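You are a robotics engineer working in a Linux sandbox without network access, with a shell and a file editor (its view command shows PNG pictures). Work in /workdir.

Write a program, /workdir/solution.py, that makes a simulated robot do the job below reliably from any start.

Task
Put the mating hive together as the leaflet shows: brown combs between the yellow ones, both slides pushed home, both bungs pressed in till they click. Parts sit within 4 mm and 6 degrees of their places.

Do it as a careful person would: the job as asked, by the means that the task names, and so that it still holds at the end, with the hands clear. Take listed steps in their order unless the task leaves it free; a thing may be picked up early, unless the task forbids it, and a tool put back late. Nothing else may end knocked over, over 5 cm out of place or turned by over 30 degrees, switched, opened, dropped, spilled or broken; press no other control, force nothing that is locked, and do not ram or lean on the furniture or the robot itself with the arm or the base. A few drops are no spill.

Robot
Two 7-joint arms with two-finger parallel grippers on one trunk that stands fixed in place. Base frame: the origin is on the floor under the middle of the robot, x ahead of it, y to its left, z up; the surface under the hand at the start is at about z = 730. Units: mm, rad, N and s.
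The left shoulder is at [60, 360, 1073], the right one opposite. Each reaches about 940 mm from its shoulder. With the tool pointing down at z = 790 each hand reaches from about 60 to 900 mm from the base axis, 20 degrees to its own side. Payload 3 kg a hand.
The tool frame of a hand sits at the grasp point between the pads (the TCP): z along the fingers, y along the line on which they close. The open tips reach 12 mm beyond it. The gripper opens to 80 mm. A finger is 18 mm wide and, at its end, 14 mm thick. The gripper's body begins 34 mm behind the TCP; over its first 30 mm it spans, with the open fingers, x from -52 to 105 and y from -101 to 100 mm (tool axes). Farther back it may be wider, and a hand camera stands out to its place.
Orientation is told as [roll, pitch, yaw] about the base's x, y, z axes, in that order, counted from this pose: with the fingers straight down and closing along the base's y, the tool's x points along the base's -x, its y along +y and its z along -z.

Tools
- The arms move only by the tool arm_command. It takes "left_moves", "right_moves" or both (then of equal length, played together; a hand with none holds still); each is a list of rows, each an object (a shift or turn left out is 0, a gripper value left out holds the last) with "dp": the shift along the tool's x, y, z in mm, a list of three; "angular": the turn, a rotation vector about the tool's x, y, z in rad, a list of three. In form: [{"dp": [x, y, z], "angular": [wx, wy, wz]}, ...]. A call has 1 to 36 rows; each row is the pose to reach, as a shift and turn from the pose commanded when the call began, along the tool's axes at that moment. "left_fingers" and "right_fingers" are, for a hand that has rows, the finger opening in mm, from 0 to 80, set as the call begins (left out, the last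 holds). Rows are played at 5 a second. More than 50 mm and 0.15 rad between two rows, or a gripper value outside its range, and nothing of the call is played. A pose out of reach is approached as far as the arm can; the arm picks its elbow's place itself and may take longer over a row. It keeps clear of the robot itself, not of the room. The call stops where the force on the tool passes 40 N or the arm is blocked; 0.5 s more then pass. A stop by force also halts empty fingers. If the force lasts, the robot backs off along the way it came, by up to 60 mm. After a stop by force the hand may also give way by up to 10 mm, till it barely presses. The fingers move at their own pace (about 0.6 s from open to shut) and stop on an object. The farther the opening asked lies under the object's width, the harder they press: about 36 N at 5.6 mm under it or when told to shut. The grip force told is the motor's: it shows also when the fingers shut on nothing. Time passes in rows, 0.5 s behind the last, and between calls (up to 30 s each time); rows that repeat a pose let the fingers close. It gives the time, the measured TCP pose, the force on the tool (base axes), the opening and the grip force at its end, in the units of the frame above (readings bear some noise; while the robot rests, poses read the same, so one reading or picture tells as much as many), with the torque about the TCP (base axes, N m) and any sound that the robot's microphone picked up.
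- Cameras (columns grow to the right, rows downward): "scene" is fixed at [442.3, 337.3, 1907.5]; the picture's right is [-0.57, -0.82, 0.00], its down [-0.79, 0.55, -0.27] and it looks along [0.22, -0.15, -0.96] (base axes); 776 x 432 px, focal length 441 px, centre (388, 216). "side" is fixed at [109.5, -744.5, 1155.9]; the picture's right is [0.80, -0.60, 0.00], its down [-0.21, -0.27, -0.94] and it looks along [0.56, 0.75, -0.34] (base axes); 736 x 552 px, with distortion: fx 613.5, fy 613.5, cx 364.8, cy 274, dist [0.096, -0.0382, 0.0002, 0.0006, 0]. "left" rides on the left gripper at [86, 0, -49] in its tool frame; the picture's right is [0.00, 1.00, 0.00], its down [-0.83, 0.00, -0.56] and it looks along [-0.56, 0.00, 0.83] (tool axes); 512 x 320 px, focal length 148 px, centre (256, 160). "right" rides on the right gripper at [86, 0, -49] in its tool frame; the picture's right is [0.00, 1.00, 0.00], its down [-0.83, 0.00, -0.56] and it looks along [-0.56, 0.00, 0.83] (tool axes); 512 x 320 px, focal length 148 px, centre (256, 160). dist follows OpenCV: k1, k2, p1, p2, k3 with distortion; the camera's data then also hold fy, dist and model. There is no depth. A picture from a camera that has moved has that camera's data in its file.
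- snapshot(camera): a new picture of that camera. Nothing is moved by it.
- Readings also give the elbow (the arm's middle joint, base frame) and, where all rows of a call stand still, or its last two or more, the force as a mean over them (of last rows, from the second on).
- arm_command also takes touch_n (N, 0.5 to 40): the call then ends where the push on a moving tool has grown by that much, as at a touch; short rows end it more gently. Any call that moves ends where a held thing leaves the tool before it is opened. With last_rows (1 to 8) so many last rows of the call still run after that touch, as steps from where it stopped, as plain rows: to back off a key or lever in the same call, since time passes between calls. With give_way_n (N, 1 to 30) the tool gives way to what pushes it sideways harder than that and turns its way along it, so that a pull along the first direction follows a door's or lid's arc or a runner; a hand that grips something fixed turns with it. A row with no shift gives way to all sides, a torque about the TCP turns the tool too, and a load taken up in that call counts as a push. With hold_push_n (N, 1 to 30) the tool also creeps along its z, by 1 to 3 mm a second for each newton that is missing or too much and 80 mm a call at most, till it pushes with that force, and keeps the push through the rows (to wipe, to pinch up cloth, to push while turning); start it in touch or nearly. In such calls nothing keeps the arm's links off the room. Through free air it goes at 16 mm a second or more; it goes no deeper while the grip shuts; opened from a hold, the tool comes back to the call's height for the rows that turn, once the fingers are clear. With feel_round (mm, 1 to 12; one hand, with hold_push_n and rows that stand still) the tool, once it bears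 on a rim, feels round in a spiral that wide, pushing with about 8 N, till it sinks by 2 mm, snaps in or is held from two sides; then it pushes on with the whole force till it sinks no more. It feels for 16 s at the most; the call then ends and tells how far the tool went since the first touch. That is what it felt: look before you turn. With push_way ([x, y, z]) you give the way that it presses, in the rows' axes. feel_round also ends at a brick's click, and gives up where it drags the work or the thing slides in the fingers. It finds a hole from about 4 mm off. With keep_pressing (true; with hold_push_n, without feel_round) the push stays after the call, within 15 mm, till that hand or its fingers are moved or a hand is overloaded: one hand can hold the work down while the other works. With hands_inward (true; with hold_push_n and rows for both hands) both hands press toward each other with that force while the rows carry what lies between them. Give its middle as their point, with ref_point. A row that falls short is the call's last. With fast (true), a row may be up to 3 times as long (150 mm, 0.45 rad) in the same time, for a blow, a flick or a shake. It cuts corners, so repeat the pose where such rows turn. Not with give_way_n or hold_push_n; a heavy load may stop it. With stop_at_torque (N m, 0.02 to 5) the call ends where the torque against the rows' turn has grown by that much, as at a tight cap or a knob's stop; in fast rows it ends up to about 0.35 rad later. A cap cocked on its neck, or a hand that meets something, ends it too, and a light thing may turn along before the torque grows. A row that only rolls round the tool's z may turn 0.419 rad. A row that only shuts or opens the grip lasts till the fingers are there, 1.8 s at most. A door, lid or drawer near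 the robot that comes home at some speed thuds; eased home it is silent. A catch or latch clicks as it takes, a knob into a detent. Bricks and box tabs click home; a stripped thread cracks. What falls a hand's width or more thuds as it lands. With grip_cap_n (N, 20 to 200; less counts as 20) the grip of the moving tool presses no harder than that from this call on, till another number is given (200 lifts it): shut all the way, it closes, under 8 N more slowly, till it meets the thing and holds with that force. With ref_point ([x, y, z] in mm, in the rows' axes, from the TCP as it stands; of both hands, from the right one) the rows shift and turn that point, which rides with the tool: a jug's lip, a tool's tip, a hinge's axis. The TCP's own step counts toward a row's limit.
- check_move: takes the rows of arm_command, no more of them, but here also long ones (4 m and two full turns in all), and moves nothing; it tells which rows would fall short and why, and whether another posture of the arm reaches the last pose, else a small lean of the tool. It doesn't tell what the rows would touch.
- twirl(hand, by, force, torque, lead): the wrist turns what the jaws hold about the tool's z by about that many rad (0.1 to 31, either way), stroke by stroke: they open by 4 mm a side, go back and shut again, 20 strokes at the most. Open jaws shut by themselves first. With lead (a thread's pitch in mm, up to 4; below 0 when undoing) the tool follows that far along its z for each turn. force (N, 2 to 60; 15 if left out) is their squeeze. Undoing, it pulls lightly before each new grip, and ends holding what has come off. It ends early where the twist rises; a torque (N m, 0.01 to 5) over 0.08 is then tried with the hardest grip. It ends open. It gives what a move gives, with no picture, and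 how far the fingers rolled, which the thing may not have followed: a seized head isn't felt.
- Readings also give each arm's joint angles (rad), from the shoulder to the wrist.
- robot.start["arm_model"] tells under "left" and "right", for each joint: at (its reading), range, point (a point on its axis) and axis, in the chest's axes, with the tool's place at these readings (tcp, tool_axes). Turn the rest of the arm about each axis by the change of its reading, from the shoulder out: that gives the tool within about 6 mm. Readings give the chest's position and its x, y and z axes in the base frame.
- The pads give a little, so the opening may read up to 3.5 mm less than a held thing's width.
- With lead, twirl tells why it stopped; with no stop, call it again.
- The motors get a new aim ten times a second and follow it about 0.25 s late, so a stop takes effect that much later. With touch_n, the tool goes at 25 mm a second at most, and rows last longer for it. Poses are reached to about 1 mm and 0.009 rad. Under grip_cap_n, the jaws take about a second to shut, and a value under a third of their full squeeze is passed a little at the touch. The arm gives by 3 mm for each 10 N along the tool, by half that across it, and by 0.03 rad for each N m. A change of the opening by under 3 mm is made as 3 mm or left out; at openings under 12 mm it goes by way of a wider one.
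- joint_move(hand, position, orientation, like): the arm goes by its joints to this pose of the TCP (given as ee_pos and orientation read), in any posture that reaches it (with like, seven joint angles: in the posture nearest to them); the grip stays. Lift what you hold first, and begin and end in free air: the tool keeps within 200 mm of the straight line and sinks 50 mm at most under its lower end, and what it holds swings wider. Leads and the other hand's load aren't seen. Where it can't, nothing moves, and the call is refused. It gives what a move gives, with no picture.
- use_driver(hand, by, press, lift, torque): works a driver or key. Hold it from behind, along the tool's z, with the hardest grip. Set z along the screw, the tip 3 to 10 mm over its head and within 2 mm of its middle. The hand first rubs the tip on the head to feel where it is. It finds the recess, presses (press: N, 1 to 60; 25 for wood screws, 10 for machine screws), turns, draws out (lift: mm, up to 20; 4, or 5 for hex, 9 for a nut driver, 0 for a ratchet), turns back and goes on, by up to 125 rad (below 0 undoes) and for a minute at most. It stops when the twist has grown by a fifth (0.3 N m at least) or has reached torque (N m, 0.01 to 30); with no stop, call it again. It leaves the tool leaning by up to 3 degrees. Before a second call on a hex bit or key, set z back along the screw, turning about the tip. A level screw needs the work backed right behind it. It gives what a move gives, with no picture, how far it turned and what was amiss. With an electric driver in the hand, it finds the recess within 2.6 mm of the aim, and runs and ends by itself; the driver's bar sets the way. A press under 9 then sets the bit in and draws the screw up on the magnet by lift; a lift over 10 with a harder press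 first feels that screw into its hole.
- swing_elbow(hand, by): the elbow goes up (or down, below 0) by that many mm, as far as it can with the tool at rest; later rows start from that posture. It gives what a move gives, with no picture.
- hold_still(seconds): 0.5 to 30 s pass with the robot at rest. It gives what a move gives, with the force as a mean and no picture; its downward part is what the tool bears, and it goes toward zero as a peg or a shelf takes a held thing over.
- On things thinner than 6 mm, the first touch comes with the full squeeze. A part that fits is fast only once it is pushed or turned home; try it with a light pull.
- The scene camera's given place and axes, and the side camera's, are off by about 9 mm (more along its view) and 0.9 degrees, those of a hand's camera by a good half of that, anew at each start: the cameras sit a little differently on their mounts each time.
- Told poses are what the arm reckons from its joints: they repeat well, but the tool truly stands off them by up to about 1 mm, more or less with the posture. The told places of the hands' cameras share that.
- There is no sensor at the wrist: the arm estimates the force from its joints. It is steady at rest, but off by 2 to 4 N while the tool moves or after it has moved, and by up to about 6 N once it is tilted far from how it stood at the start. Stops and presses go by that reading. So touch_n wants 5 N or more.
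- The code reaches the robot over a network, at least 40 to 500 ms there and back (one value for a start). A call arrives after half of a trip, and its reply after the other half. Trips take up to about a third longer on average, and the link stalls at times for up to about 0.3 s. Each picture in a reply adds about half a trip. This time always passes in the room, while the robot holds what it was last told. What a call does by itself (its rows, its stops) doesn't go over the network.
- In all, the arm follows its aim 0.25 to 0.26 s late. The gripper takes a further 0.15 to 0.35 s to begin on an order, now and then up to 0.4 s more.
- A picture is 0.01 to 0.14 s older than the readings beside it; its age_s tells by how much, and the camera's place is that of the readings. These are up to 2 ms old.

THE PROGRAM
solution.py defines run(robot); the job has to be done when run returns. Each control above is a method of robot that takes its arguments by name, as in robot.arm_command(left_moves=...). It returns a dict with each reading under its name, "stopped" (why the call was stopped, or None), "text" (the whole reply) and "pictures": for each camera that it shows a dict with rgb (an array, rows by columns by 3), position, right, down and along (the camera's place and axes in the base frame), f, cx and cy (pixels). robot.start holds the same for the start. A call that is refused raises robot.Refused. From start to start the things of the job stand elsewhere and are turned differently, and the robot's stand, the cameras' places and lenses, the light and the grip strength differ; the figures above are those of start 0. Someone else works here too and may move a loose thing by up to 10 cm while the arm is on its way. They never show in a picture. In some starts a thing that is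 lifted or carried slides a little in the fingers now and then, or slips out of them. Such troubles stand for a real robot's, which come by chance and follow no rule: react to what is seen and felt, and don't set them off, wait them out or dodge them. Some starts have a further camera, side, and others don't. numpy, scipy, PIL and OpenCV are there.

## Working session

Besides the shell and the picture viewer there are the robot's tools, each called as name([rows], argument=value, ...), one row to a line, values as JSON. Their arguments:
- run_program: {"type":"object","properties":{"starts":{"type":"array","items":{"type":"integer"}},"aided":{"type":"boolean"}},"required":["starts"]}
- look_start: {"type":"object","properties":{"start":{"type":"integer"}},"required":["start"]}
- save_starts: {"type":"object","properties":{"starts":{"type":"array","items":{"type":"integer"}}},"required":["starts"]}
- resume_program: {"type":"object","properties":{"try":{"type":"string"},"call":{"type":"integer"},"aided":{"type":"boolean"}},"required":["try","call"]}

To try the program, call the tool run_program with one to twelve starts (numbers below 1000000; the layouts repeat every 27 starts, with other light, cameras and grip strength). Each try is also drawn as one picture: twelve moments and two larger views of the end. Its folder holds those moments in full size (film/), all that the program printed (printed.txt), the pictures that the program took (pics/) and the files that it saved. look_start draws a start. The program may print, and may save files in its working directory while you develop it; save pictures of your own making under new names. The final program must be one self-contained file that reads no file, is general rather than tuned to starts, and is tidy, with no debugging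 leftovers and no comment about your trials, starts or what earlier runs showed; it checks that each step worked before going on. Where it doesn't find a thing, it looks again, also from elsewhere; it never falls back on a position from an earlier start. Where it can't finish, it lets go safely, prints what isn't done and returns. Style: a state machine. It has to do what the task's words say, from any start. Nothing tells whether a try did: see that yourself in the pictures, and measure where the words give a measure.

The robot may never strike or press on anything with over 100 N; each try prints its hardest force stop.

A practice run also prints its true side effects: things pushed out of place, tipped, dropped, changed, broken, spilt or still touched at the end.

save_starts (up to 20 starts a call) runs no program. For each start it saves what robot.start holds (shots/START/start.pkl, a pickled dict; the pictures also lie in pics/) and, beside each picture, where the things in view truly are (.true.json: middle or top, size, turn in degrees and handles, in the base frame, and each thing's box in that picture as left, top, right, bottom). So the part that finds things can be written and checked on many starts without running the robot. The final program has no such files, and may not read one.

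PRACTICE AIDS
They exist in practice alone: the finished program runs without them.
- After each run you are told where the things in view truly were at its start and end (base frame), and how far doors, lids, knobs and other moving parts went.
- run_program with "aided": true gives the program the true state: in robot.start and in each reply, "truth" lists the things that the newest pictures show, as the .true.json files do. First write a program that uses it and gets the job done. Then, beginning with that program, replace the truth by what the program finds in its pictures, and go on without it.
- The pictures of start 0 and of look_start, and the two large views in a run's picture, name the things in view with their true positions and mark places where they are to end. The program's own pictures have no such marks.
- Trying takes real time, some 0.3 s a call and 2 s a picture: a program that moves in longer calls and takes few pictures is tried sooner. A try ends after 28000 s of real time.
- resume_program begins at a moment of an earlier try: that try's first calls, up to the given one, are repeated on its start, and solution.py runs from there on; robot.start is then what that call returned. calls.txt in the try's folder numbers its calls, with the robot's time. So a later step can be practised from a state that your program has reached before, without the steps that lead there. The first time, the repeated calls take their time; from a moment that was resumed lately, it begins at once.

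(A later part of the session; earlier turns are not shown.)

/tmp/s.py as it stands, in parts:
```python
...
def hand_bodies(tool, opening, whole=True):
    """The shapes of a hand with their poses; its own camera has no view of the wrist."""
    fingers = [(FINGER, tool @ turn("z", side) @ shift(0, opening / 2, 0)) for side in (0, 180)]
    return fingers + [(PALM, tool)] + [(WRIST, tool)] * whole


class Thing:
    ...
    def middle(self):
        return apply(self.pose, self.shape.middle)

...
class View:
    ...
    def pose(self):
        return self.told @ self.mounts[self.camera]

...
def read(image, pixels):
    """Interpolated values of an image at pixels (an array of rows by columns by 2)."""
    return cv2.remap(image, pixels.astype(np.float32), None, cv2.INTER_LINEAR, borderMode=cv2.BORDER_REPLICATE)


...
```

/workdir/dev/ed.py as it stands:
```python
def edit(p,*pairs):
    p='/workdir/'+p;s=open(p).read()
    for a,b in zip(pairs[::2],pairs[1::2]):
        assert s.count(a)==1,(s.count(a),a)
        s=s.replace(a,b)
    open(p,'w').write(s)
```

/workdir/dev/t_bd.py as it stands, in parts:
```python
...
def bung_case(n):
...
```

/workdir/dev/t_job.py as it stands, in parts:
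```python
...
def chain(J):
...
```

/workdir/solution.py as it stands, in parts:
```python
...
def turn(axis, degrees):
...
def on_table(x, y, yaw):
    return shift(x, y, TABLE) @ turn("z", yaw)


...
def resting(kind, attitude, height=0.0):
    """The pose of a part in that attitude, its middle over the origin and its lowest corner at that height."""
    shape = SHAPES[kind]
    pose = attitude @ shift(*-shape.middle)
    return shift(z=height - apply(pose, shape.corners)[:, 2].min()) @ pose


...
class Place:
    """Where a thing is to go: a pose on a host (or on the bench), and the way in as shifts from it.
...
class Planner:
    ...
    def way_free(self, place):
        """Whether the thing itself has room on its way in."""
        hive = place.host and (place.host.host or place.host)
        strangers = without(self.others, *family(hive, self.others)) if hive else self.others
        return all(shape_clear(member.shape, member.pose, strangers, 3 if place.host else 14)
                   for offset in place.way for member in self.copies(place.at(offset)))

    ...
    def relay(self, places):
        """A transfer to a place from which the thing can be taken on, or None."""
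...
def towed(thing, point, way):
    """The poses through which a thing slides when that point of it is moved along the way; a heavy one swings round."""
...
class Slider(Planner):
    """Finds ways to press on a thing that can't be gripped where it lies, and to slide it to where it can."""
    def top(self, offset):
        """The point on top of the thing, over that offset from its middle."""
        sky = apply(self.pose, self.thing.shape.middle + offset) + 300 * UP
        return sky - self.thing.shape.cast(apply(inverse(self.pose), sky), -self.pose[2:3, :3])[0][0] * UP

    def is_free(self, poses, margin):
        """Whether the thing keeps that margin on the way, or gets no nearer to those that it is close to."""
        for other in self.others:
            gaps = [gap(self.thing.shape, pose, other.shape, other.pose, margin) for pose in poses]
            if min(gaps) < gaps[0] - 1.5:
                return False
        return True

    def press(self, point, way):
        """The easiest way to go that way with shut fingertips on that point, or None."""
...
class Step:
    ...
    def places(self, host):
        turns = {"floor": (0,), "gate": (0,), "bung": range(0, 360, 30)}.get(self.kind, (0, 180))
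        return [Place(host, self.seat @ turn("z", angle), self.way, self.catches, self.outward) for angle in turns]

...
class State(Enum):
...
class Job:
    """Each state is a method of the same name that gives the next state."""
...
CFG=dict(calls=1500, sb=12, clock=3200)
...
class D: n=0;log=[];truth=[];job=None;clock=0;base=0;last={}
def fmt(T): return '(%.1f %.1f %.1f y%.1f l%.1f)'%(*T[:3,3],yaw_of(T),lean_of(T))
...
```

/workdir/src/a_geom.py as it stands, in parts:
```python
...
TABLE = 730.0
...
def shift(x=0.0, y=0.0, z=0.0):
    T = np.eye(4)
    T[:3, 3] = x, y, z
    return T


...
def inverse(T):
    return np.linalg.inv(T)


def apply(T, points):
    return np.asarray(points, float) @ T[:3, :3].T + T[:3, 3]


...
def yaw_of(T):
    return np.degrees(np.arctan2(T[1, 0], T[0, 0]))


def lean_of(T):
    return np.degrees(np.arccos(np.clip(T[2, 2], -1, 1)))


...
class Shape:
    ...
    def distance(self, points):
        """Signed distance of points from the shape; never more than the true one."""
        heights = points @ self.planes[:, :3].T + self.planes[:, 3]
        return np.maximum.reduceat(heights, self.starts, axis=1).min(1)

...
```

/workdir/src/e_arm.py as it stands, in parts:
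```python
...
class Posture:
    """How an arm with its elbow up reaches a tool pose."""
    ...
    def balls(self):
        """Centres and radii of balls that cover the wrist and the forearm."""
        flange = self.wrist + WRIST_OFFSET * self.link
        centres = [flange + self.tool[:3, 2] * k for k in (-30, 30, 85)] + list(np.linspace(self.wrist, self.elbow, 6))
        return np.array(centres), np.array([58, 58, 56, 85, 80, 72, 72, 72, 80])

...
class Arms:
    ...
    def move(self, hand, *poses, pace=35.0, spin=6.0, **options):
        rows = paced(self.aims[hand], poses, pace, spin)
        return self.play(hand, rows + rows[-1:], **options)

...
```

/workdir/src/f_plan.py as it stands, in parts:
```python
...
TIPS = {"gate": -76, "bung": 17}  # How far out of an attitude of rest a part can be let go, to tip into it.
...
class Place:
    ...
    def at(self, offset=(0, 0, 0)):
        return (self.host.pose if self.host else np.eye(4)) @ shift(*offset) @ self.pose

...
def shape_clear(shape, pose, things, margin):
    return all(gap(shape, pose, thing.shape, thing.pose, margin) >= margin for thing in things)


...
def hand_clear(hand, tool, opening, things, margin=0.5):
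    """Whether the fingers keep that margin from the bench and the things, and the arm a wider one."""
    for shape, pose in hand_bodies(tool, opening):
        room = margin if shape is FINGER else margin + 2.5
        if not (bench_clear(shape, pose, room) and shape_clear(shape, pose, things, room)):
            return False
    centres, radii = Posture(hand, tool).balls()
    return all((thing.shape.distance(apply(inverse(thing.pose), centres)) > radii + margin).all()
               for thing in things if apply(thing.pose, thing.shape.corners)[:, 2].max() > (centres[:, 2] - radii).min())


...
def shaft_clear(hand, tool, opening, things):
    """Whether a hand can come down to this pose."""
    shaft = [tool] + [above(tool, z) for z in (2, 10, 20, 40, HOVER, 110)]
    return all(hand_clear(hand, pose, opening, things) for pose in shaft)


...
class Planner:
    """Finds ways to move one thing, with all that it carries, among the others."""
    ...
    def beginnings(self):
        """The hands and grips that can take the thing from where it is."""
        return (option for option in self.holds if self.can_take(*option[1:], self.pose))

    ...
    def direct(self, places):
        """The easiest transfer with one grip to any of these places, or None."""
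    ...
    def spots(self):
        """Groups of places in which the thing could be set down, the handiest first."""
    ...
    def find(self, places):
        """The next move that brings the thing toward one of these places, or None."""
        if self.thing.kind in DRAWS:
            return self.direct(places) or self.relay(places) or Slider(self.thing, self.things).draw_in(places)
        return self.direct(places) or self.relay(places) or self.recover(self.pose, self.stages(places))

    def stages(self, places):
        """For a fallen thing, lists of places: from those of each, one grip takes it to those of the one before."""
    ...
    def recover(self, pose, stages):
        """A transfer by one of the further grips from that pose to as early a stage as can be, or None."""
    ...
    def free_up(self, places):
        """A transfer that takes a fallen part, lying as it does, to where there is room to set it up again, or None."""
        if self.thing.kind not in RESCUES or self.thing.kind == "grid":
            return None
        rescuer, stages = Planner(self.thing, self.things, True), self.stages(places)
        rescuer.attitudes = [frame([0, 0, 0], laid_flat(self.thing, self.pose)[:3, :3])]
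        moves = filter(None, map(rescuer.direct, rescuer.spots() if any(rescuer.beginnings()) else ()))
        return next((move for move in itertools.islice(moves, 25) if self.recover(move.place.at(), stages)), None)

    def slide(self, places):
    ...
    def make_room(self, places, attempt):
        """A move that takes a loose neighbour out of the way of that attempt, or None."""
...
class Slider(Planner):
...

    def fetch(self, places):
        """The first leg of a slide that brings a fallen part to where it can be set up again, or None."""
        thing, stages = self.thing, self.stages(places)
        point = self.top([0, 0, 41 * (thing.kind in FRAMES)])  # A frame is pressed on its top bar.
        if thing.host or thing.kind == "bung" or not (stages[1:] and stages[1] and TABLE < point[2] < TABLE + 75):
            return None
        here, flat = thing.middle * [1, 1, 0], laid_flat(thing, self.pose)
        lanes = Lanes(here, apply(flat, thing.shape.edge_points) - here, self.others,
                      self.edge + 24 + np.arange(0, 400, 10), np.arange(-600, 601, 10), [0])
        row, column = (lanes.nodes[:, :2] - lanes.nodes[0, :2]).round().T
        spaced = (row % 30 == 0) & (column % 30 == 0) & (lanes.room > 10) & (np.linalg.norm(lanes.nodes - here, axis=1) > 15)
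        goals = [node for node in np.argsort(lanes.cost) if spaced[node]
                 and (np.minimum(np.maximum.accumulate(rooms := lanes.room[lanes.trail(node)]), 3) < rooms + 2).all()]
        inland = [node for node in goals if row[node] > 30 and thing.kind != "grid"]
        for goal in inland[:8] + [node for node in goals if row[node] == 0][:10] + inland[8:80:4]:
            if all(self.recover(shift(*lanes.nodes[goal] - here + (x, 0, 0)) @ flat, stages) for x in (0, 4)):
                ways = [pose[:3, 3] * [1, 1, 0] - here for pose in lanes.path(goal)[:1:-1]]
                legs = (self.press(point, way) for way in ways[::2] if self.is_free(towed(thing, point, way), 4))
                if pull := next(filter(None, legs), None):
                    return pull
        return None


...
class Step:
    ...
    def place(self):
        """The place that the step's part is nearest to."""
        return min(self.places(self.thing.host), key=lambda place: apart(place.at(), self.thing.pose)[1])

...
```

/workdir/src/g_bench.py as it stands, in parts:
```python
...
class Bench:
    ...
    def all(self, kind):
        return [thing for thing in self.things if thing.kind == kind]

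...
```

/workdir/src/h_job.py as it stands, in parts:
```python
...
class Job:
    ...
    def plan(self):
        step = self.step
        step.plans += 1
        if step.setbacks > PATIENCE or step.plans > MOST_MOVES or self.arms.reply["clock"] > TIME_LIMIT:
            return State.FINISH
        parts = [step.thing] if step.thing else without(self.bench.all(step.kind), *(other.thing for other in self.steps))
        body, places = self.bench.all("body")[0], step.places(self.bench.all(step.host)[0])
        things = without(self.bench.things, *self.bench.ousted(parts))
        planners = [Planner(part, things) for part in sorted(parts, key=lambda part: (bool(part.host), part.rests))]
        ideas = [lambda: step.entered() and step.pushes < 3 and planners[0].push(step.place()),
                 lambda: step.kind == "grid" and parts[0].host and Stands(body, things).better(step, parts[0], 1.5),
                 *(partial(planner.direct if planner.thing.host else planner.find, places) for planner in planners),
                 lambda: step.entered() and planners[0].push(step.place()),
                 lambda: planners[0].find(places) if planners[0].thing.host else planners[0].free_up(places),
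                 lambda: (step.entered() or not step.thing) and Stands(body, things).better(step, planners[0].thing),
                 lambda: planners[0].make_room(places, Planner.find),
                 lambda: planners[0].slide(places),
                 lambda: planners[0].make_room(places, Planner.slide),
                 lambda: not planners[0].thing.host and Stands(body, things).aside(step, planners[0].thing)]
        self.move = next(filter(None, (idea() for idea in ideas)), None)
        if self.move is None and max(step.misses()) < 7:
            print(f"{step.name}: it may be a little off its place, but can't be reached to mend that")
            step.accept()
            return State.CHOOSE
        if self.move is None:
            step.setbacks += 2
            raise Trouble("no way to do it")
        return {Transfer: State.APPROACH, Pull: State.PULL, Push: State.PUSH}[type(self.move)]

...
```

```bash
cd /workdir && cat > /tmp/v7.py <<'E'
import sys;sys.argv=['x']
exec(open('/workdir/dev/t_bd.py').read())
for n in (4,19,0,6,9,10,7):
    J,t,r=bung_case(n);th=J.bench.things
    print(n,r,[(u.kind,np.round(u.middle[:2]).tolist(),round(yaw_of(u.pose))) for u in th if not u.host and u.kind!='leaflet'])
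    R=Planner(t,th,True);from collections import Counter;C=Counter()
    for c,h,g in R.holds:
        why=[u.kind for u in th if u is not t and not shaft_clear(h,t.pose@g.taking,g.opening,[u])]
        C[tuple(sorted(set(why)))]+=1
    print('  ',len(R.holds),C.most_common(8))
E
python /tmp/v7.py
```

```text
4 049_start289 [('roof', [950.0, -299.0], -23), ('body', [729.0, 27.0], -90), ('rack', [625.0, 294.0], -78), ('block', [654.0, -198.0], -87), ('bung', [739.0, -174.0], -35)]
   119 [(('block', 'body', 'crown', 'feeder'), 29), (('block', 'body', 'crown', 'feeder', 'roof'), 27), (('body', 'crown', 'feeder'), 16), (('body', 'crown', 'feeder', 'roof'), 9), (('block', 'roof'), 6), (('block', 'body', 'crown', 'feeder', 'grid', 'roof'), 6), (('block', 'feeder', 'roof'), 5), (('block', 'body', 'comb', 'crown', 'feeder', 'foundation', 'grid'), 4)]
19 056_start308 [('roof', [931.0, -299.0], -168), ('body', [731.0, 37.0], -90), ('rack', [619.0, 327.0], -101), ('block', [661.0, -188.0], -91), ('bung', [747.0, -176.0], 112)]
   114 [(('block', 'body', 'crown', 'feeder'), 62), (('body', 'crown', 'feeder'), 19), (('block', 'roof'), 9), (('block', 'feeder'), 7), (('block', 'body', 'crown', 'roof'), 5), (('block', 'body', 'crown'), 5), (('block', 'body', 'crown', 'feeder', 'foundation', 'grid'), 3), (('block', 'body', 'comb', 'crown', 'feeder', 'foundation', 'grid'), 2)]
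0 056_start307 [('roof', [900.0, -316.0], -24), ('body', [789.0, 15.0], -85), ('rack', [633.0, 355.0], -94), ('block', [628.0, -101.0], -102), ('bung', [679.0, -47.0], -59)]
   167 [(('block', 'body', 'comb', 'crown', 'feeder', 'floor', 'foundation', 'grid'), 34), (('block', 'body', 'comb', 'crown', 'floor', 'foundation'), 19), (('block', 'body', 'comb', 'crown', 'feeder', 'foundation', 'grid'), 17), (('block', 'body', 'comb', 'crown', 'floor'), 13), (('block', 'body', 'comb', 'crown', 'foundation'), 10), (('block', 'body', 'crown', 'feeder', 'floor', 'foundation', 'grid'), 9), (('block',), 6), (('block', 'body', 'bung', 'comb', 'crown', 'feeder', 'floor', 'foundation', 'grid'), 5)]
6 048_start280 [('roof', [902.0, -317.0], -24), ('body', [779.0, 28.0], -80), ('rack', [634.0, 352.0], -94), ('block', [630.0, -102.0], -102), ('bung', [682.0, -49.0], -1)]
   167 [(('block', 'body', 'comb', 'crown', 'feeder', 'floor', 'foundation', 'grid'), 46), (('block', 'body', 'comb', 'crown', 'floor', 'foundation', 'grid'), 21), (('block', 'body', 'crown', 'feeder', 'floor', 'foundation', 'grid'), 15), (('block', 'body', 'comb', 'crown', 'feeder', 'foundation', 'grid'), 11), (('block', 'body', 'comb', 'crown', 'floor'), 9), (('block', 'body', 'comb', 'crown', 'floor', 'foundation'), 8), (('body', 'comb', 'crown', 'feeder', 'floor', 'foundation', 'grid'), 8), (('block', 'body', 'comb', 'crown', 'feeder', 'floor'), 6)]
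9 051_start303 [('roof', [863.0, -358.0], -113), ('body', [730.0, 37.0], -90), ('rack', [607.0, 327.0], -84), ('block', [633.0, -198.0], -73), ('bung', [602.0, -138.0], 102)]
   162 [(('block', 'body', 'crown', 'feeder'), 61), (('block',), 36), (('block', 'body', 'crown'), 17), (('body', 'crown', 'feeder'), 15), (('block', 'body', 'crown', 'feeder', 'foundation', 'grid'), 7), (('block', 'body', 'crown', 'feeder', 'grid'), 6), (('block', 'body', 'crown', 'feeder', 'floor', 'foundation', 'grid'), 4), (('body', 'crown'), 3)]
10 049_start286 [('roof', [916.0, -346.0], -50), ('body', [742.0, 7.0], -95), ('rack', [612.0, 266.0], -90), ('block', [649.0, -203.0], -107), ('bung', [759.0, -256.0], -78)]
   87 [(('roof',), 49), (('body', 'crown', 'feeder', 'roof'), 13), (('body', 'crown', 'roof'), 11), (('feeder', 'roof'), 7), (('body', 'roof'), 2), (('block', 'body', 'crown', 'feeder', 'foundation', 'grid', 'roof'), 1), (('block', 'body', 'crown', 'feeder'), 1), (('body', 'crown', 'feeder'), 1)]
7 056_start312 [('roof', [843.0, -391.0], -88), ('body', [752.0, -42.0], -90), ('rack', [651.0, 235.0], -90), ('block', [632.0, -242.0], -120), ('bung', [669.0, -451.0], -71)]
   92 [((), 64), (('roof',), 28)]
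```

```bash
cd /workdir && grep -n "class Shape" -A75 src/a_geom.py; sed -n 1,21p src/e_arm.py
```

```text
125:class Shape:
126-    """A union of convex solids, each of one colour, with points along its edges and on its faces."""
127-
128-    def __init__(self, solids, spacing=3.0):
129-        self.solids = [corners for _, corners in solids]
130-        self.corners = np.vstack(self.solids)
131-        self.low, self.high = self.corners.min(0), self.corners.max(0)
132-        self.middle, self.radius = (self.low + self.high) / 2, np.linalg.norm(self.high - self.low) / 2
133-        self.colours = np.array([COLOURS.index(colour) for colour, _ in solids])
134-        faces, edges, skin, first = [], [], [], 0
135-        for _, corners in solids:
136-            planes = []
137-            for plane in ConvexHull(corners).equations:
138-                if all(plane[:3] @ known[:3] < 0.99999 for known in planes):
139-                    planes.append(plane)
140-            planes = np.array(planes)
141-            touch = abs(corners @ planes[:, :3].T + planes[:, 3]) < 0.02
142-            for i, j in itertools.combinations(range(len(corners)), 2):
143-                shared = np.flatnonzero(touch[i] & touch[j])
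144-                if len(shared) >= 2:
145-                    count = max(1, int(np.linalg.norm(corners[i] - corners[j]) / spacing))
146-                    edges += [(first + i, first + j, (k + 0.5) / count, *planes[shared[:2], :3].ravel())
147-                              for k in range(count)]
148-            skin += [self._face_points(corners[touch[:, k]], planes, k, len(faces)) for k in range(len(planes))]
149-            faces.append(planes)
150-            first += len(corners)
151-        self.planes = np.vstack(faces)
152-        self.starts = np.cumsum([0] + [len(planes) for planes in faces[:-1]])
153-        self.owner = np.repeat(np.arange(len(faces)), [len(planes) for planes in faces])
154-        edges = np.array(edges)
155-        a, b = self.corners[edges[:, 0].astype(int)], self.corners[edges[:, 1].astype(int)]
156-        points = a + (b - a) * edges[:, 2:3]
157-        sides = edges[:, 3:].reshape(-1, 2, 3)
158-        bare = (self.distance(points + 0.3 * unit(sides.sum(1))) > 0.02)
159-        self.edge_points, self.edge_ways, self.edge_sides = points[bare], unit(b - a)[bare], sides[bare]
160-        self.edge_lots = (np.arange(bare.sum()) * 0.618034) % 1
161-        self.spacing = spacing
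162-        skin = np.vstack(skin)
163-        skin = skin[self.distance(skin[:, :3] + 0.5 * skin[:, 3:6]) > 0.1]
164-        self.skin, self.skin_normals = skin[:, :3], skin[:, 3:6]
165-        self.skin_colours = self.colours[skin[:, 6].astype(int)]
166-        self.shell = np.vstack([self.corners, self.edge_points[self.edge_lots < 0.4], self.skin[::3]])
167-
168-    @staticmethod
169-    def _face_points(corners, planes, k, solid, pitch=7.0):
170-        normal, middle = planes[k, :3], corners.mean(0)
171-        u = unit(np.cross(normal, np.eye(3)[np.argmin(abs(normal))]))
172-        v = np.cross(normal, u)
173-        grid = []
174-        for way in (u, v):
175-            reach = (corners - middle) @ way
176-            count = max(1, round(np.ptp(reach) / pitch))
177-            grid.append(reach.min() + (np.arange(count) + 0.5) / count * np.ptp(reach))
178-        points = np.array([middle + a * u + b * v for a in grid[0] for b in grid[1]])
179-        points = points[(points @ planes[:, :3].T + planes[:, 3]).max(1) < 0.05]
180-        return np.c_[points, np.tile(np.r_[normal, solid], (len(points), 1))]
181-
182-    def distance(self, points):
183-        """Signed distance of points from the shape; never more than the true one."""
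184-        heights = points @ self.planes[:, :3].T + self.planes[:, 3]
185-        return np.maximum.reduceat(heights, self.starts, axis=1).min(1)
186-
187-    def cast(self, origin, ways):
188-        """For rays from one origin: the range to the first hit (inf for none) and the face hit."""
189-        ways = np.where(abs(ways) < 1e-9, 1e-9, ways)
190-        near, far = (self.low - origin) / ways, (self.high - origin) / ways
191-        leave = np.maximum(near, far).min(1)
192-        rays = np.flatnonzero((np.minimum(near, far).max(1) <= leave) & (leave > 0))
193-        reach, face = np.full(len(ways), np.inf), np.zeros(len(ways), int)
194-        if len(rays):
195-            slope = (ways[rays] @ self.planes[:, :3].T).astype(np.float32)
196-            slope[slope == 0] = 1e-9
197-            t = -(self.planes[:, :3] @ origin + self.planes[:, 3]).astype(np.float32) / slope
198-            entries = np.where(slope < 0, t, -np.inf)
199-            enter = np.maximum.reduceat(entries, self.starts, axis=1)
200-            leave = np.minimum.reduceat(np.where(slope > 0, t, np.inf), self.starts, axis=1)

# ---------------------------------------------------------------- the arms

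SIDE = {"left": 1, "right": -1}
OTHER = {"left": "right", "right": "left"}
UPPER_ARM, FOREARM, WRIST_OFFSET, HAND_LENGTH = 326.6, 392.8, 88.0, 207.0
FULL_STRETCH = 713.0
TWIST_RANGE = (-195.0, 105.0)
PARKING = (490, 400, 1060, -50, 15)  # Where the left hand waits (x, y, z, yaw, tilt); mirrored for the right one.
OUT_OF_REACH = "out of reach"


class Trouble(Exception):
    """A step didn't go as planned."""


def tool_pose(x, y, z, yaw=0.0, tilt=0.0):
    """Fingers down, turned by yaw, and tilted away from the hand camera's side."""
    return shift(x, y, z) @ turn("z", yaw) @ turn("y", -tilt) @ TOOL_DOWN
```

```bash
cd /workdir && cat > /tmp/e1.py <<'E'
exec(open('dev/ed.py').read())
edit('src/f_plan.py',
'''    return all((thing.shape.distance(apply(inverse(thing.pose), centres)) > radii + margin).all()
               for thing in things''','''    return all(thing.shape.is_clear_of(apply(inverse(thing.pose), centres), radii + margin)
               for thing in things''')
edit('src/a_geom.py',
'''    def cast(self, origin, ways):
''','''    def is_clear_of(self, centres, radii):
        """Whether none of these balls touches the shape."""
        near = self.distance(centres) < radii
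        return (np.linalg.norm(centres[near, None] - self.shell, axis=2) > radii[near, None] + 2).all()

    def cast(self, origin, ways):
''')
E
python /tmp/e1.py; cat > /tmp/v8.py <<'E'
import sys;sys.argv=['x']
exec(open('/workdir/dev/t_bd.py').read())
for n in (4,19,0,6,9,1,15):
    J,t,r=bung_case(n);th=J.bench.things
    print(n,r,np.round(t.middle),'l%.0f'%lean_of(t.pose))
    R=Planner(t,th,True);from collections import Counter;C=Counter()
    for c,h,g in R.holds:
        tool=t.pose@g.taking
        if tool[2,2]>-0.8:continue
        why=[]
        for u in th:
            if u is t or u.host and u.kind!='crown':continue
            for nm,(sh,p) in zip('ffPW',hand_bodies(tool,g.opening)):
                if not shape_clear(sh,p,[u],.5 if nm=='f' else 3):why.append(u.kind+nm)
            ce,ra=Posture(h,tool).balls()
            if not u.shape.is_clear_of(apply(inverse(u.pose),ce),ra):why.append(u.kind+'B')
        C[tuple(sorted(set(why)))]+=1
    print('  ',len(list(R.beginnings())),sorted(C.items(),key=lambda p:len(p[0]))[:8])
E
python /tmp/v8.py
```

```text
4 049_start289 [ 739. -174.  741.] l0
   0 [(('blockf',), 1), (('blockf', 'roofP'), 4), (('blockf', 'roofW'), 3), (('blockf', 'bodyW', 'crownW'), 4), (('blockf', 'bodyP', 'roofP'), 1), (('blockf', 'bodyW', 'crownW', 'roofP'), 4), (('blockf', 'bodyP', 'crownP', 'roofW'), 2), (('blockf', 'bodyP', 'crownP', 'roofP'), 1)]
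19 056_start308 [ 747. -176.  741.] l0
   0 [(('blockf',), 9), (('blockf', 'bodyW'), 3), (('blockf', 'roofW'), 5), (('blockf', 'bodyP'), 1), (('blockf', 'bodyW', 'crownW'), 9), (('blockf', 'bodyP', 'crownP'), 2), (('blockf', 'bodyP', 'roofW'), 1), (('blockf', 'bodyP', 'roofP'), 1)]
0 056_start307 [679. -47. 741.] l180
   0 [(('blockf',), 8), (('blockf', 'bodyW'), 6), (('blockW', 'blockf'), 2), (('blockf', 'bodyP', 'bodyW'), 4), (('blockf', 'bodyW', 'crownW'), 4), (('blockW', 'blockf', 'bodyP'), 1), (('blockf', 'bodyP', 'bodyW', 'crownW'), 12), (('bodyP', 'bodyW', 'bodyf', 'crownW'), 2)]
6 048_start280 [682. -49. 741.] l180
   0 [(('blockf', 'bodyW'), 8), (('blockW', 'blockf'), 4), (('blockf', 'bodyP'), 2), (('blockf', 'bodyP', 'bodyW'), 8), (('blockf', 'bodyW', 'crownW'), 4), (('blockf', 'bodyP', 'bodyW', 'crownW'), 14), (('bodyP', 'bodyW', 'bodyf', 'crownW'), 2), (('blockf', 'bodyP', 'bodyW', 'bodyf', 'crownW'), 2)]
9 051_start303 [ 602. -138.  741.] l180
   0 [(('blockf',), 33), (('bodyP',), 3), (('blockf', 'bodyP'), 10), (('blockf', 'bodyW'), 7), (('blockW', 'bodyP'), 1), (('blockW', 'blockf'), 2), (('bodyP', 'bodyW', 'crownW'), 18), (('blockW', 'blockf', 'bodyP'), 1)]
1 056_start314 [ 760. -195.  741.] l180
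   0 [(('bodyW',), 2), (('bodyW', 'roofP'), 1), (('bodyW', 'crownW', 'roofP'), 3), (('bodyW', 'bodyf', 'roofW'), 1), (('bodyW', 'roofP', 'rooff'), 1), (('bodyW', 'bodyf', 'crownW', 'roofW'), 1), (('bodyW', 'crownW', 'roofP', 'rooff'), 1), (('bodyP', 'bodyW', 'roofP', 'rooff'), 1)]
15 051_start301 [ 750. -153.  741.] l180
   0 [(('roofP',), 3), (('roofW',), 2), (('bodyW',), 1), (('bodyW', 'roofW'), 1), (('bodyW', 'roofP'), 1), (('roofP', 'roofW'), 2), (('roofP', 'rooff'), 1), (('bodyP', 'roofW'), 1)]
```

```bash
cd /workdir && cat > /tmp/e1.py <<'E'
exec(open('dev/ed.py').read())
edit('src/f_plan.py',
'''        moves = filter(None, map(rescuer.direct, rescuer.spots() if any(rescuer.beginnings()) else ()))
        return next((move for move in itertools.islice(moves, 25) if self.recover(move.place.at(), stages)), None)
''','''        spots = itertools.islice(itertools.chain.from_iterable(rescuer.spots()), 0, 720 * any(rescuer.beginnings()), 5)
        moves = filter(None, (rescuer.direct([place]) for place in spots))
        return next((move for move in itertools.islice(moves, 25) if self.recover(move.place.at(), stages)), None)

    def salvage(self, places):
        return self.find(places) or self.free_up(places)
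''',
'''        if thing.host or thing.kind == "bung" or not (stages[1:] and stages[1] and TABLE < point[2] < TABLE + 75):
''','''        if thing.host or not (stages[1:] and stages[1] and TABLE < point[2] < TABLE + 75):
''',
'''        inland = [node for node in goals if row[node] > 30 and thing.kind != "grid"]
        for goal in inland[:8] + [node for node in goals if row[node] == 0][:10] + inland[8:80:4]:
            if all(self.recover(shift(*lanes.nodes[goal] - here + (x, 0, 0)) @ flat, stages) for x in (0, 4)):
''','''        inland = [node for node in goals if row[node] > 30 and thing.kind != "grid"]
        on_edge = [node for node in goals if row[node] == 0 and thing.kind not in TIPS]
        for goal in inland[:8] + on_edge[:10] + inland[8:80:4]:
            if all(self.can_raise(shift(*lanes.nodes[goal] - here + (x, 0, 0)) @ flat, stages) for x in (0, 4)):
''',
'''    def fetch(self, places):
''','''    def can_raise(self, pose, stages):
        """Whether the part can be dealt with from that pose.  For a bung it is enough that it can be gripped there."""
        if self.thing.kind == "bung":
            return len(list(itertools.islice(Planner(self.thing, self.things, True, pose).beginnings(), 6))) == 6
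        return self.recover(pose, stages)

    def fetch(self, places):
''')
edit('src/h_job.py','make_room(places, Planner.find)','make_room(places, Planner.salvage)')
E
python /tmp/e1.py; cat dev/p5.py; cat mk2; dev/t2 t_bd.py "[0,1,4,6,7,9,10,15,19,2]" 500
```

```text
# ---- experiment: deliberate drops with full recovery
import random
_carry=Job.carry
DROPPED=Counter()
def carry(self):
    thing,hand,grip,place,_=self.move;arms=self.arms
    if not place.host or place.host.kind not in('body','crown') or DROPPED[self.step.name]>=CFG.get('times',1) or not any(self.step.name.startswith(n) for n in CFG['drop']): return _carry(self)
    DROPPED[self.step.name]+=1
    self.withdraw()
    if CFG.get('spot') and DROPPED[self.step.name]>CFG.get('after',0):
        self.go(hand,tool_pose(CFG['spot'][0]+random.uniform(-15,15),CFG['spot'][1]+random.uniform(-30,30),TABLE+135,random.uniform(0,180),0)@turn('x',random.choice([-14,14])),grip.width,pace=25,spin=5)
        arms.fingers(hand,min(grip.width+40,80));print('DROP at spot');raise Trouble('dropped on purpose')
    path=route(hand,arms.tool(hand),self.holding(place.way[0]),grip.width,self.bench.standing,thing)
    rows=paced(arms.aims[hand],path,25,5);k=min(random.randint(*CFG.get('rows',(5,13))),len(rows)-2)
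    tip=CFG.get('tip',0)*random.choice([-1,1]);rows=[r@turn('y',tip*min(i+1,k)/k) for i,r in enumerate(rows)]
    arms.play(hand,rows[:k-1]);arms.play(hand,rows[k-1:k+1],fingers=min(grip.width+25,80))
    print('DROP',thing.kind,k,len(rows),apply(arms.tool(hand)@thing.pose,thing.shape.middle).round())
    raise Trouble('dropped on purpose')
Job.carry=carry
_plan=Job.plan;_finish=Job.finish
def finish(self):
    if self.next_step() and not self.bench.held and self.step.kind not in('floor','crown','roof'):
        print('GIVEN UP',self.step.name);self.step.done=True;self.reviews=[];self.step.seated=lambda *a:True
        lost=[t for t in self.bench.all(self.step.kind) if not t.host and not t.rests]
        if lost:self.bench.things.remove(lost[0])
        return State.CHOOSE
    return _finish(self)
Job.finish=finish
_choose=Job.choose
def choose(self):
    if CFG.get('skip'):self.reviews=[]
    for s in self.steps:
        if s.kind in CFG.get('skip',()): s.done=True;s.seated=lambda *a:True
    return _choose(self)
Job.choose=choose
TIME_LIMIT=5000;PATIENCE=5
#!/bin/bash
# ./mk2 "dict(resume=('runs/016_start0',80),stop='feeder')"
cd /workdir; (cat src/[a-y]*.py; echo; echo "CFG=${1:-dict()}"; cat dev/dbg2.py) > solution.py; python -m py_compile solution.py
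0 307 [679. -47.] rel [  35. -115.] l180 78s pulll(-14,17) | pulll(-8,29) | buL l180 | buR l107 | buL l17 | DONE
4 289 [ 739. -174.] rel [183.   9.] l0 39s pullr(24,-16) | buR l0 | DONE
```

```bash
cd /workdir && (nohup dev/t2 t_bd.py "[9,1,7,6,19,10,2,15]" 1500 > /tmp/bd.txt 2>&1 &) ; cat dev/dbg2.py; for s in 307 308 312 313; do grep -n "CHOOSE \[bung 1\]" runs/056_start$s/log.txt | tail -1; done; tail -3 runs/056_start313/calls.txt
```

```text
# ---- development harness
import re,sys,pickle,time,json,os,traceback
KIND={'hive body':'body','floor slide':'floor','entrance slide':'gate','queen grid':'grid','syrup feeder':'feeder','foundation frame':'foundation','comb frame':'comb','crown board':'crown','hive roof':'roof','cork bung':'bung','slotted block':'block','frame rack':'rack'}
class D: n=0;log=[];truth=[];job=None;clock=0;base=0;last={}
def fmt(T): return '(%.1f %.1f %.1f y%.1f l%.1f)'%(*T[:3,3],yaw_of(T),lean_of(T))
def freeze(things): return [(t.kind,t.pose,t.rests,things.index(t.host) if t.host in things else None,t.hand) for t in things]
def thaw(L):
    th=[Thing(k,p,r) for k,p,r,_,_ in L]
    for t,e in zip(th,L): t.host=None if e[3] is None else th[e[3]];t.hand=e[4]
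    return th
class Spy:
    def __init__(s,robot): s.r=robot;s.start=robot.start;s.Refused=robot.Refused
    def __getattr__(s,name):
        def call(**k):
            if D.n>CFG.get('calls',1300) or D.clock>CFG.get("clock",2800) or time.process_time()>2000: raise SystemError('WATCHDOG')
            D.n+=1;r=getattr(s.r,name)(**k);D.clock=r.get('clock',D.clock)
            L=r.get('truth');L=L['things'] if isinstance(L,dict) else L
            if name=='snapshot' and L:
                if D.last.get('n')!=D.n-1:D.truth=[]
                D.truth+=[t for t in L if t not in D.truth];D.last['n']=D.n
            if name=='arm_command':
                h='left' if 'left_moves' in k else 'right'
                ex=[l[:170] for l in r['text'].splitlines() if not l.startswith(('stops so far','left_','right_','clock','chest','left j','right j')) and l.strip()];ex=[re.sub('the force on the tool changed by as much.*','TOUCH',l) for l in ex]
                o={a:b for a,b in k.items() if 'moves' not in a and a!='push_way'}
                print('     #%d %.0fs %s %dr %s %s F%s op%.1f'%(D.n,D.clock,h[0],len(k[h+'_moves']),o or '',r[h+'_ee_pos'],r[h+'_wrist_force'],r[h+'_opening']),ex or '','q%.1f,%.1f'%tuple(r[h+'_joint angles'][0:3:2]) if abs(r[h+'_joint angles'][2])>1 else '')
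            elif name!='snapshot':print('     #%d NOTE'%D.n,name,r[k['hand']+'_joint angles'],r['stopped'])
            return r
        return call
_snap=Arms.snapshot
def snapshot(self,camera):
    v=_snap(self,camera)
    e=dict(camera=camera,told=v.told,f=v.f,centre=v.centre,tools=v.tools,openings=v.openings,rgb=v.raw,mounts=dict(v.mounts),clock=D.clock,call=D.n,truth=list(D.truth),things=freeze(D.job.bench.things))
    os.makedirs('views',exist_ok=True);pickle.dump(e,open('views/%d.pkl'%D.n,'wb'));v.n=D.n
    return v
Arms.snapshot=snapshot
_vi=View.__init__
def vi(self,camera,picture,*a):
    _vi(self,camera,picture,*a);self.raw=picture['rgb']
View.__init__=vi
def versus(t,pose):
    m=apply(pose,t.shape.middle);c=[u for u in D.truth if KIND.get(u['name'])==t.kind]
    if not c:return ''
    u=min(c,key=lambda u:np.linalg.norm(m-u['centre']))
    return 'err%s yaw%d/%d tilt%d'%((m-u['centre']).round(1),yaw_of(pose),u['yaw'],u['tilt'])
def spy_measure(name):
    f=getattr(Bench,name)
    def measure(self,t,views,*a,**k):
        b=t.pose
        try: return f(self,t,views,*a,**k)
        finally:
            d=apply(t.pose,t.shape.middle)-apply(b,t.shape.middle)
            print('   see v%s %s%s m%.2f w%.2f n%d g%.1f d%s %.1fdeg %s'%([v.n for v in views][-2:],t.kind,'(held)'*bool(t.hand),t.match,t.weakest,t.seen,t.grain,d.round(1),apart(b,t.pose)[1],versus(t,views[0].place(t))))
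    setattr(Bench,name,measure)
spy_measure('measure');spy_measure('measure_held')
_ff=Bench.find_fallen
def find_fallen(self,t,views,*a):
    r=_ff(self,t,views,*a);print('   fallen v%s'%[v.n for v in views],t.kind,fmt(t.pose),'m%.2f w%.2f p%.2f'%(t.match,t.weakest,D.p),versus(t,t.pose),r);return r
Bench.find_fallen=find_fallen
_hf=Hunt.find
def hf(self,*a):
    r=_hf(self,*a);D.p=r.paint;return r
Hunt.find=hf
def wrap_state(st):
    f=getattr(Job,st.name.lower())
    def g(self):
        D.tr=getattr(D,'tr',0)+1
        if D.tr>900 or self.step.setbacks>CFG.get('sb',4): raise SystemError('WATCHDOG')
        print('%s [%s] #%d %.0fs cpu%.0f'%(st.name,self.step.name,D.n,D.clock,time.process_time()))
        if st is State.PLAN or st is State.CHOOSE:
            th=self.bench.things;os.makedirs('state',exist_ok=True)
            pickle.dump(dict(things=freeze(th),steps=[(th.index(s.thing) if s.thing in th else None,s.done) for s in self.steps],clicked=[s.clicked for s in self.steps],reviews=list(self.reviews),edge=Planner.edge,mounts=dict(self.arms.mounts)),open('state/%d.pkl'%D.n,'wb'))
            if st is State.PLAN and CFG.get('stop')==self.step.name and self.next_step() is self.step:return State.END
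        if st is State.RECOVER:
            self.arms.snapshot('scene');D.truth=D.truth[:];print('   TRUE',[(KIND.get(u['name']),u['centre'],u['yaw'],u['tilt']) for u in D.truth if KIND.get(u['name'],'') in(self.step.kind,self.lost and self.lost.kind)])
        r=f(self)
        if st is State.PLAN and isinstance(self.move,Pull):
            m=self.move;print('   plan PULL',m.thing.kind,m.hand,fmt(m.thing.pose),m.point.round(),m.way.round(),'tilt %.0f'%(180-lean_of(m.press)))
        if st is State.PLAN and isinstance(self.move,Transfer):
            m=self.move;print('   plan',m.thing.kind,m.hand,fmt(m.thing.pose),'->',fmt(m.place.at()),'grip',m.grip.pose[:3,3].round(),'cant %d'%m.grip.cant if m.grip.cant else '','tilt %.0f'%(180-lean_of(m.place.at()@m.grip.pose)))
        if st is State.SEARCH and self.lost:print('   found',self.lost.kind,fmt(self.lost.pose),'m%.2f w%.2f'%(self.lost.match,self.lost.weakest),versus(self.lost,self.lost.pose))
        if st is State.SURVEY:
            for t in self.bench.things:print('   ',t.kind,fmt(t.pose),'m%.2f w%.2f p%.2f'%(t.match,t.weakest,t.paint),versus(t,t.pose))
        return r
    setattr(Job,st.name.lower(),g)
for _s in State:
    if _s is not State.END:wrap_state(_s)
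_sd=Step.seated
def seated(self,*a):
    r=_sd(self,*a);print('   miss %s out %.1f aside %.1f deg %.1f'%(self.kind,*self.misses()),r);return r
Step.seated=seated
def run(robot):
    sys.stdout=open('log.txt','w',buffering=1);np.set_printoptions(suppress=True,linewidth=200)
    job=D.job=Job(Spy(robot));state=State.SURVEY;job.arms.mounts['scene']=np.eye(4)
    if CFG.get('resume') and robot.start['clock']>1:
        d,n=CFG['resume'];D.n=n;S=pickle.load(open('/workdir/%s/state/%d.pkl'%(d,n),'rb'))
        th=job.bench.things=thaw(S['things']);job.arms.mounts.update(S['mounts']);state=State.CHOOSE
        for s,(i,done),c in zip(job.steps,S['steps'],S.get('clicked',[True]*13)):s.thing=None if i is None else th[i];s.done=done;s.clicked=c and s.thing is not None
        job.reviews=S.get('reviews',job.reviews);Planner.edge=S.get('edge',511.)
    try: job.run(state)
    except Exception: print(traceback.format_exc())
550:CHOOSE [bung 1] #391 790s cpu76
567:CHOOSE [bung 1] #395 714s cpu90
490:CHOOSE [bung 1] #340 741s cpu57
498:CHOOSE [bung 1] #348 626s cpu73
405 785.3 s arm_command
406 786.9 s swing_elbow
407 817.0 s snapshot
```

```bash
cd /workdir && cat > dev/p6.py <<'E'

# ---- experiment: drag and flip a bung on purpose
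_plan=Job.plan
SCRIPT=list(CFG['script'])
def plan(self):
    if self.step.name!='bung 2' or not SCRIPT: return _plan(self)
    th=self.bench.things;t=[u for u in self.bench.all('bung') if not u.host][0];what=SCRIPT[0];print('SCRIPT',what,fmt(t.pose))
    if what=='drag':
        SCRIPT.pop(0);S=Slider(t,th);pt=S.top([0,0,0])
        for h in range(int(D.n)%7*50,720,40):
            way=apply(turn('z',h),[60,0,0])
            if pt[0]+way[0]>570 and S.is_free(towed(t,pt,way),8) and (m:=S.press(pt,way)):
                self.move=m;print('   PULL',pt.round(),way.round(),'tilt %.0f'%(180-lean_of(m.press)));return State.PULL
        return State.PLAN
    if what in('flip','lay'):
        if lean_of(t.pose)>(170 if what=='flip' else 80): SCRIPT.pop(0);return State.PLAN
        R=Planner(t,th,True);R.tip=0
        goal=[Place(None,on_table(x,y,yaw)@resting('bung',turn('x',180) if what=='flip' else turn('y',90))) for x,y in((620,-420),(660,-460),(600,-500),(600,-380)) for yaw in range(0,360,30)]
        goal=[g for g in goal if R.way_free(g)]
        self.move=R.direct(goal) or R.relay(goal);print('   MOVE',self.move and fmt(self.move.place.at()))
        if not self.move: SCRIPT.pop(0);return State.PLAN
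        return State.APPROACH
    if what=='free':
        SCRIPT.pop(0);self.move=Planner(t,th).free_up(self.step.places(self.bench.all('crown')[0]));print('   FREE',self.move and fmt(self.move.place.at()))
        return State.APPROACH if self.move else State.PLAN
Job.plan=plan
E
./mk2 "dict(calls=1500, sb=12, clock=3200, resume=('runs/056_start313',348), stop='roof', script=['drag','drag','lay','drag','flip','drag','free'])"; cat dev/p6.py >> solution.py; sed -n 346,350p runs/056_start313/calls.txt
```

```text
346 625.9 s arm_command
347 626.0 s snapshot
348 626.1 s snapshot
349 631.1 s arm_command
350 634.9 s arm_command
```

resume_program(try="056_start313", call=348, aided=true)

```text
start 313: the program ran to its end; ended at 823 s after 87 calls; force stops 3, the hardest at 40 N; side effects: none; picture: runs/057_start313/film.png
truly, at the start (base frame, mm): hive body middle [808.0, 29.0, 792.0], turned -89.0 degrees; floor slide middle [611.0, 1.0, 740.0], turned -92.0 degrees; entrance slide middle [661.0, -168.0, 772.0], turned -107.0 degrees; queen grid middle [642.0, -229.0, 788.0], turned -107.0 degrees; syrup feeder middle [587.0, -341.0, 779.0], turned -92.0 degrees; foundation frame middle [612.0, 228.0, 794.0], turned -90.0 degrees; comb frame middle [612.0, 348.0, 794.0], turned -90.0 degrees; comb frame middle [612.0, 268.0, 794.0], turned -90.0 degrees; comb frame middle [613.0, 188.0, 794.0], turned -90.0 degrees; foundation frame middle [612.0, 308.0, 794.0], turned -90.0 degrees; crown board middle [809.0, 401.0, 743.0], turned 101.0 degrees; hive roof middle [916.0, -346.0, 775.0], turned 130.0 degrees; cork bung middle [680.0, -320.0, 741.0], turned -20.0 degrees; cork bung middle [697.0, -401.0, 741.0], turned -124.0 degrees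; frame rack middle [612.0, 268.0, 783.0], turned -90.0 degrees; slotted block middle [650.0, -204.0, 743.0], turned -107.0 degrees
truly, at the end (base frame, mm): hive body middle [743.0, 7.0, 792.0], turned -94.0 degrees; floor slide middle [721.0, -9.0, 748.0], turned -94.0 degrees; entrance slide middle [754.0, 139.0, 785.0], turned -94.0 degrees; queen grid middle [738.0, -70.0, 800.0], turned -94.0 degrees; syrup feeder middle [735.0, -107.0, 797.0], turned -95.0 degrees; foundation frame middle [749.0, 92.0, 805.0], turned -94.0 degrees; comb frame middle [744.0, 23.0, 805.0], turned -94.0 degrees; comb frame middle [746.0, 58.0, 805.0], turned -94.0 degrees; comb frame middle [743.0, -13.0, 805.0], turned -94.0 degrees; foundation frame middle [739.0, -47.0, 805.0], turned 86.0 degrees; crown board middle [743.0, -11.0, 868.0], turned 86.0 degrees; hive roof middle [916.0, -346.0, 775.0], turned 130.0 degrees; cork bung middle [749.0, 69.0, 866.0], turned 66.0 degrees; cork bung middle [738.0, -91.0, 866.0], turned -131.0 degrees; slotted block middle [649.0, -205.0, 743.0], turned -107.0 degrees; frame rack middle [612.0, 268.0, 783.0], turned -90.0 degrees
```

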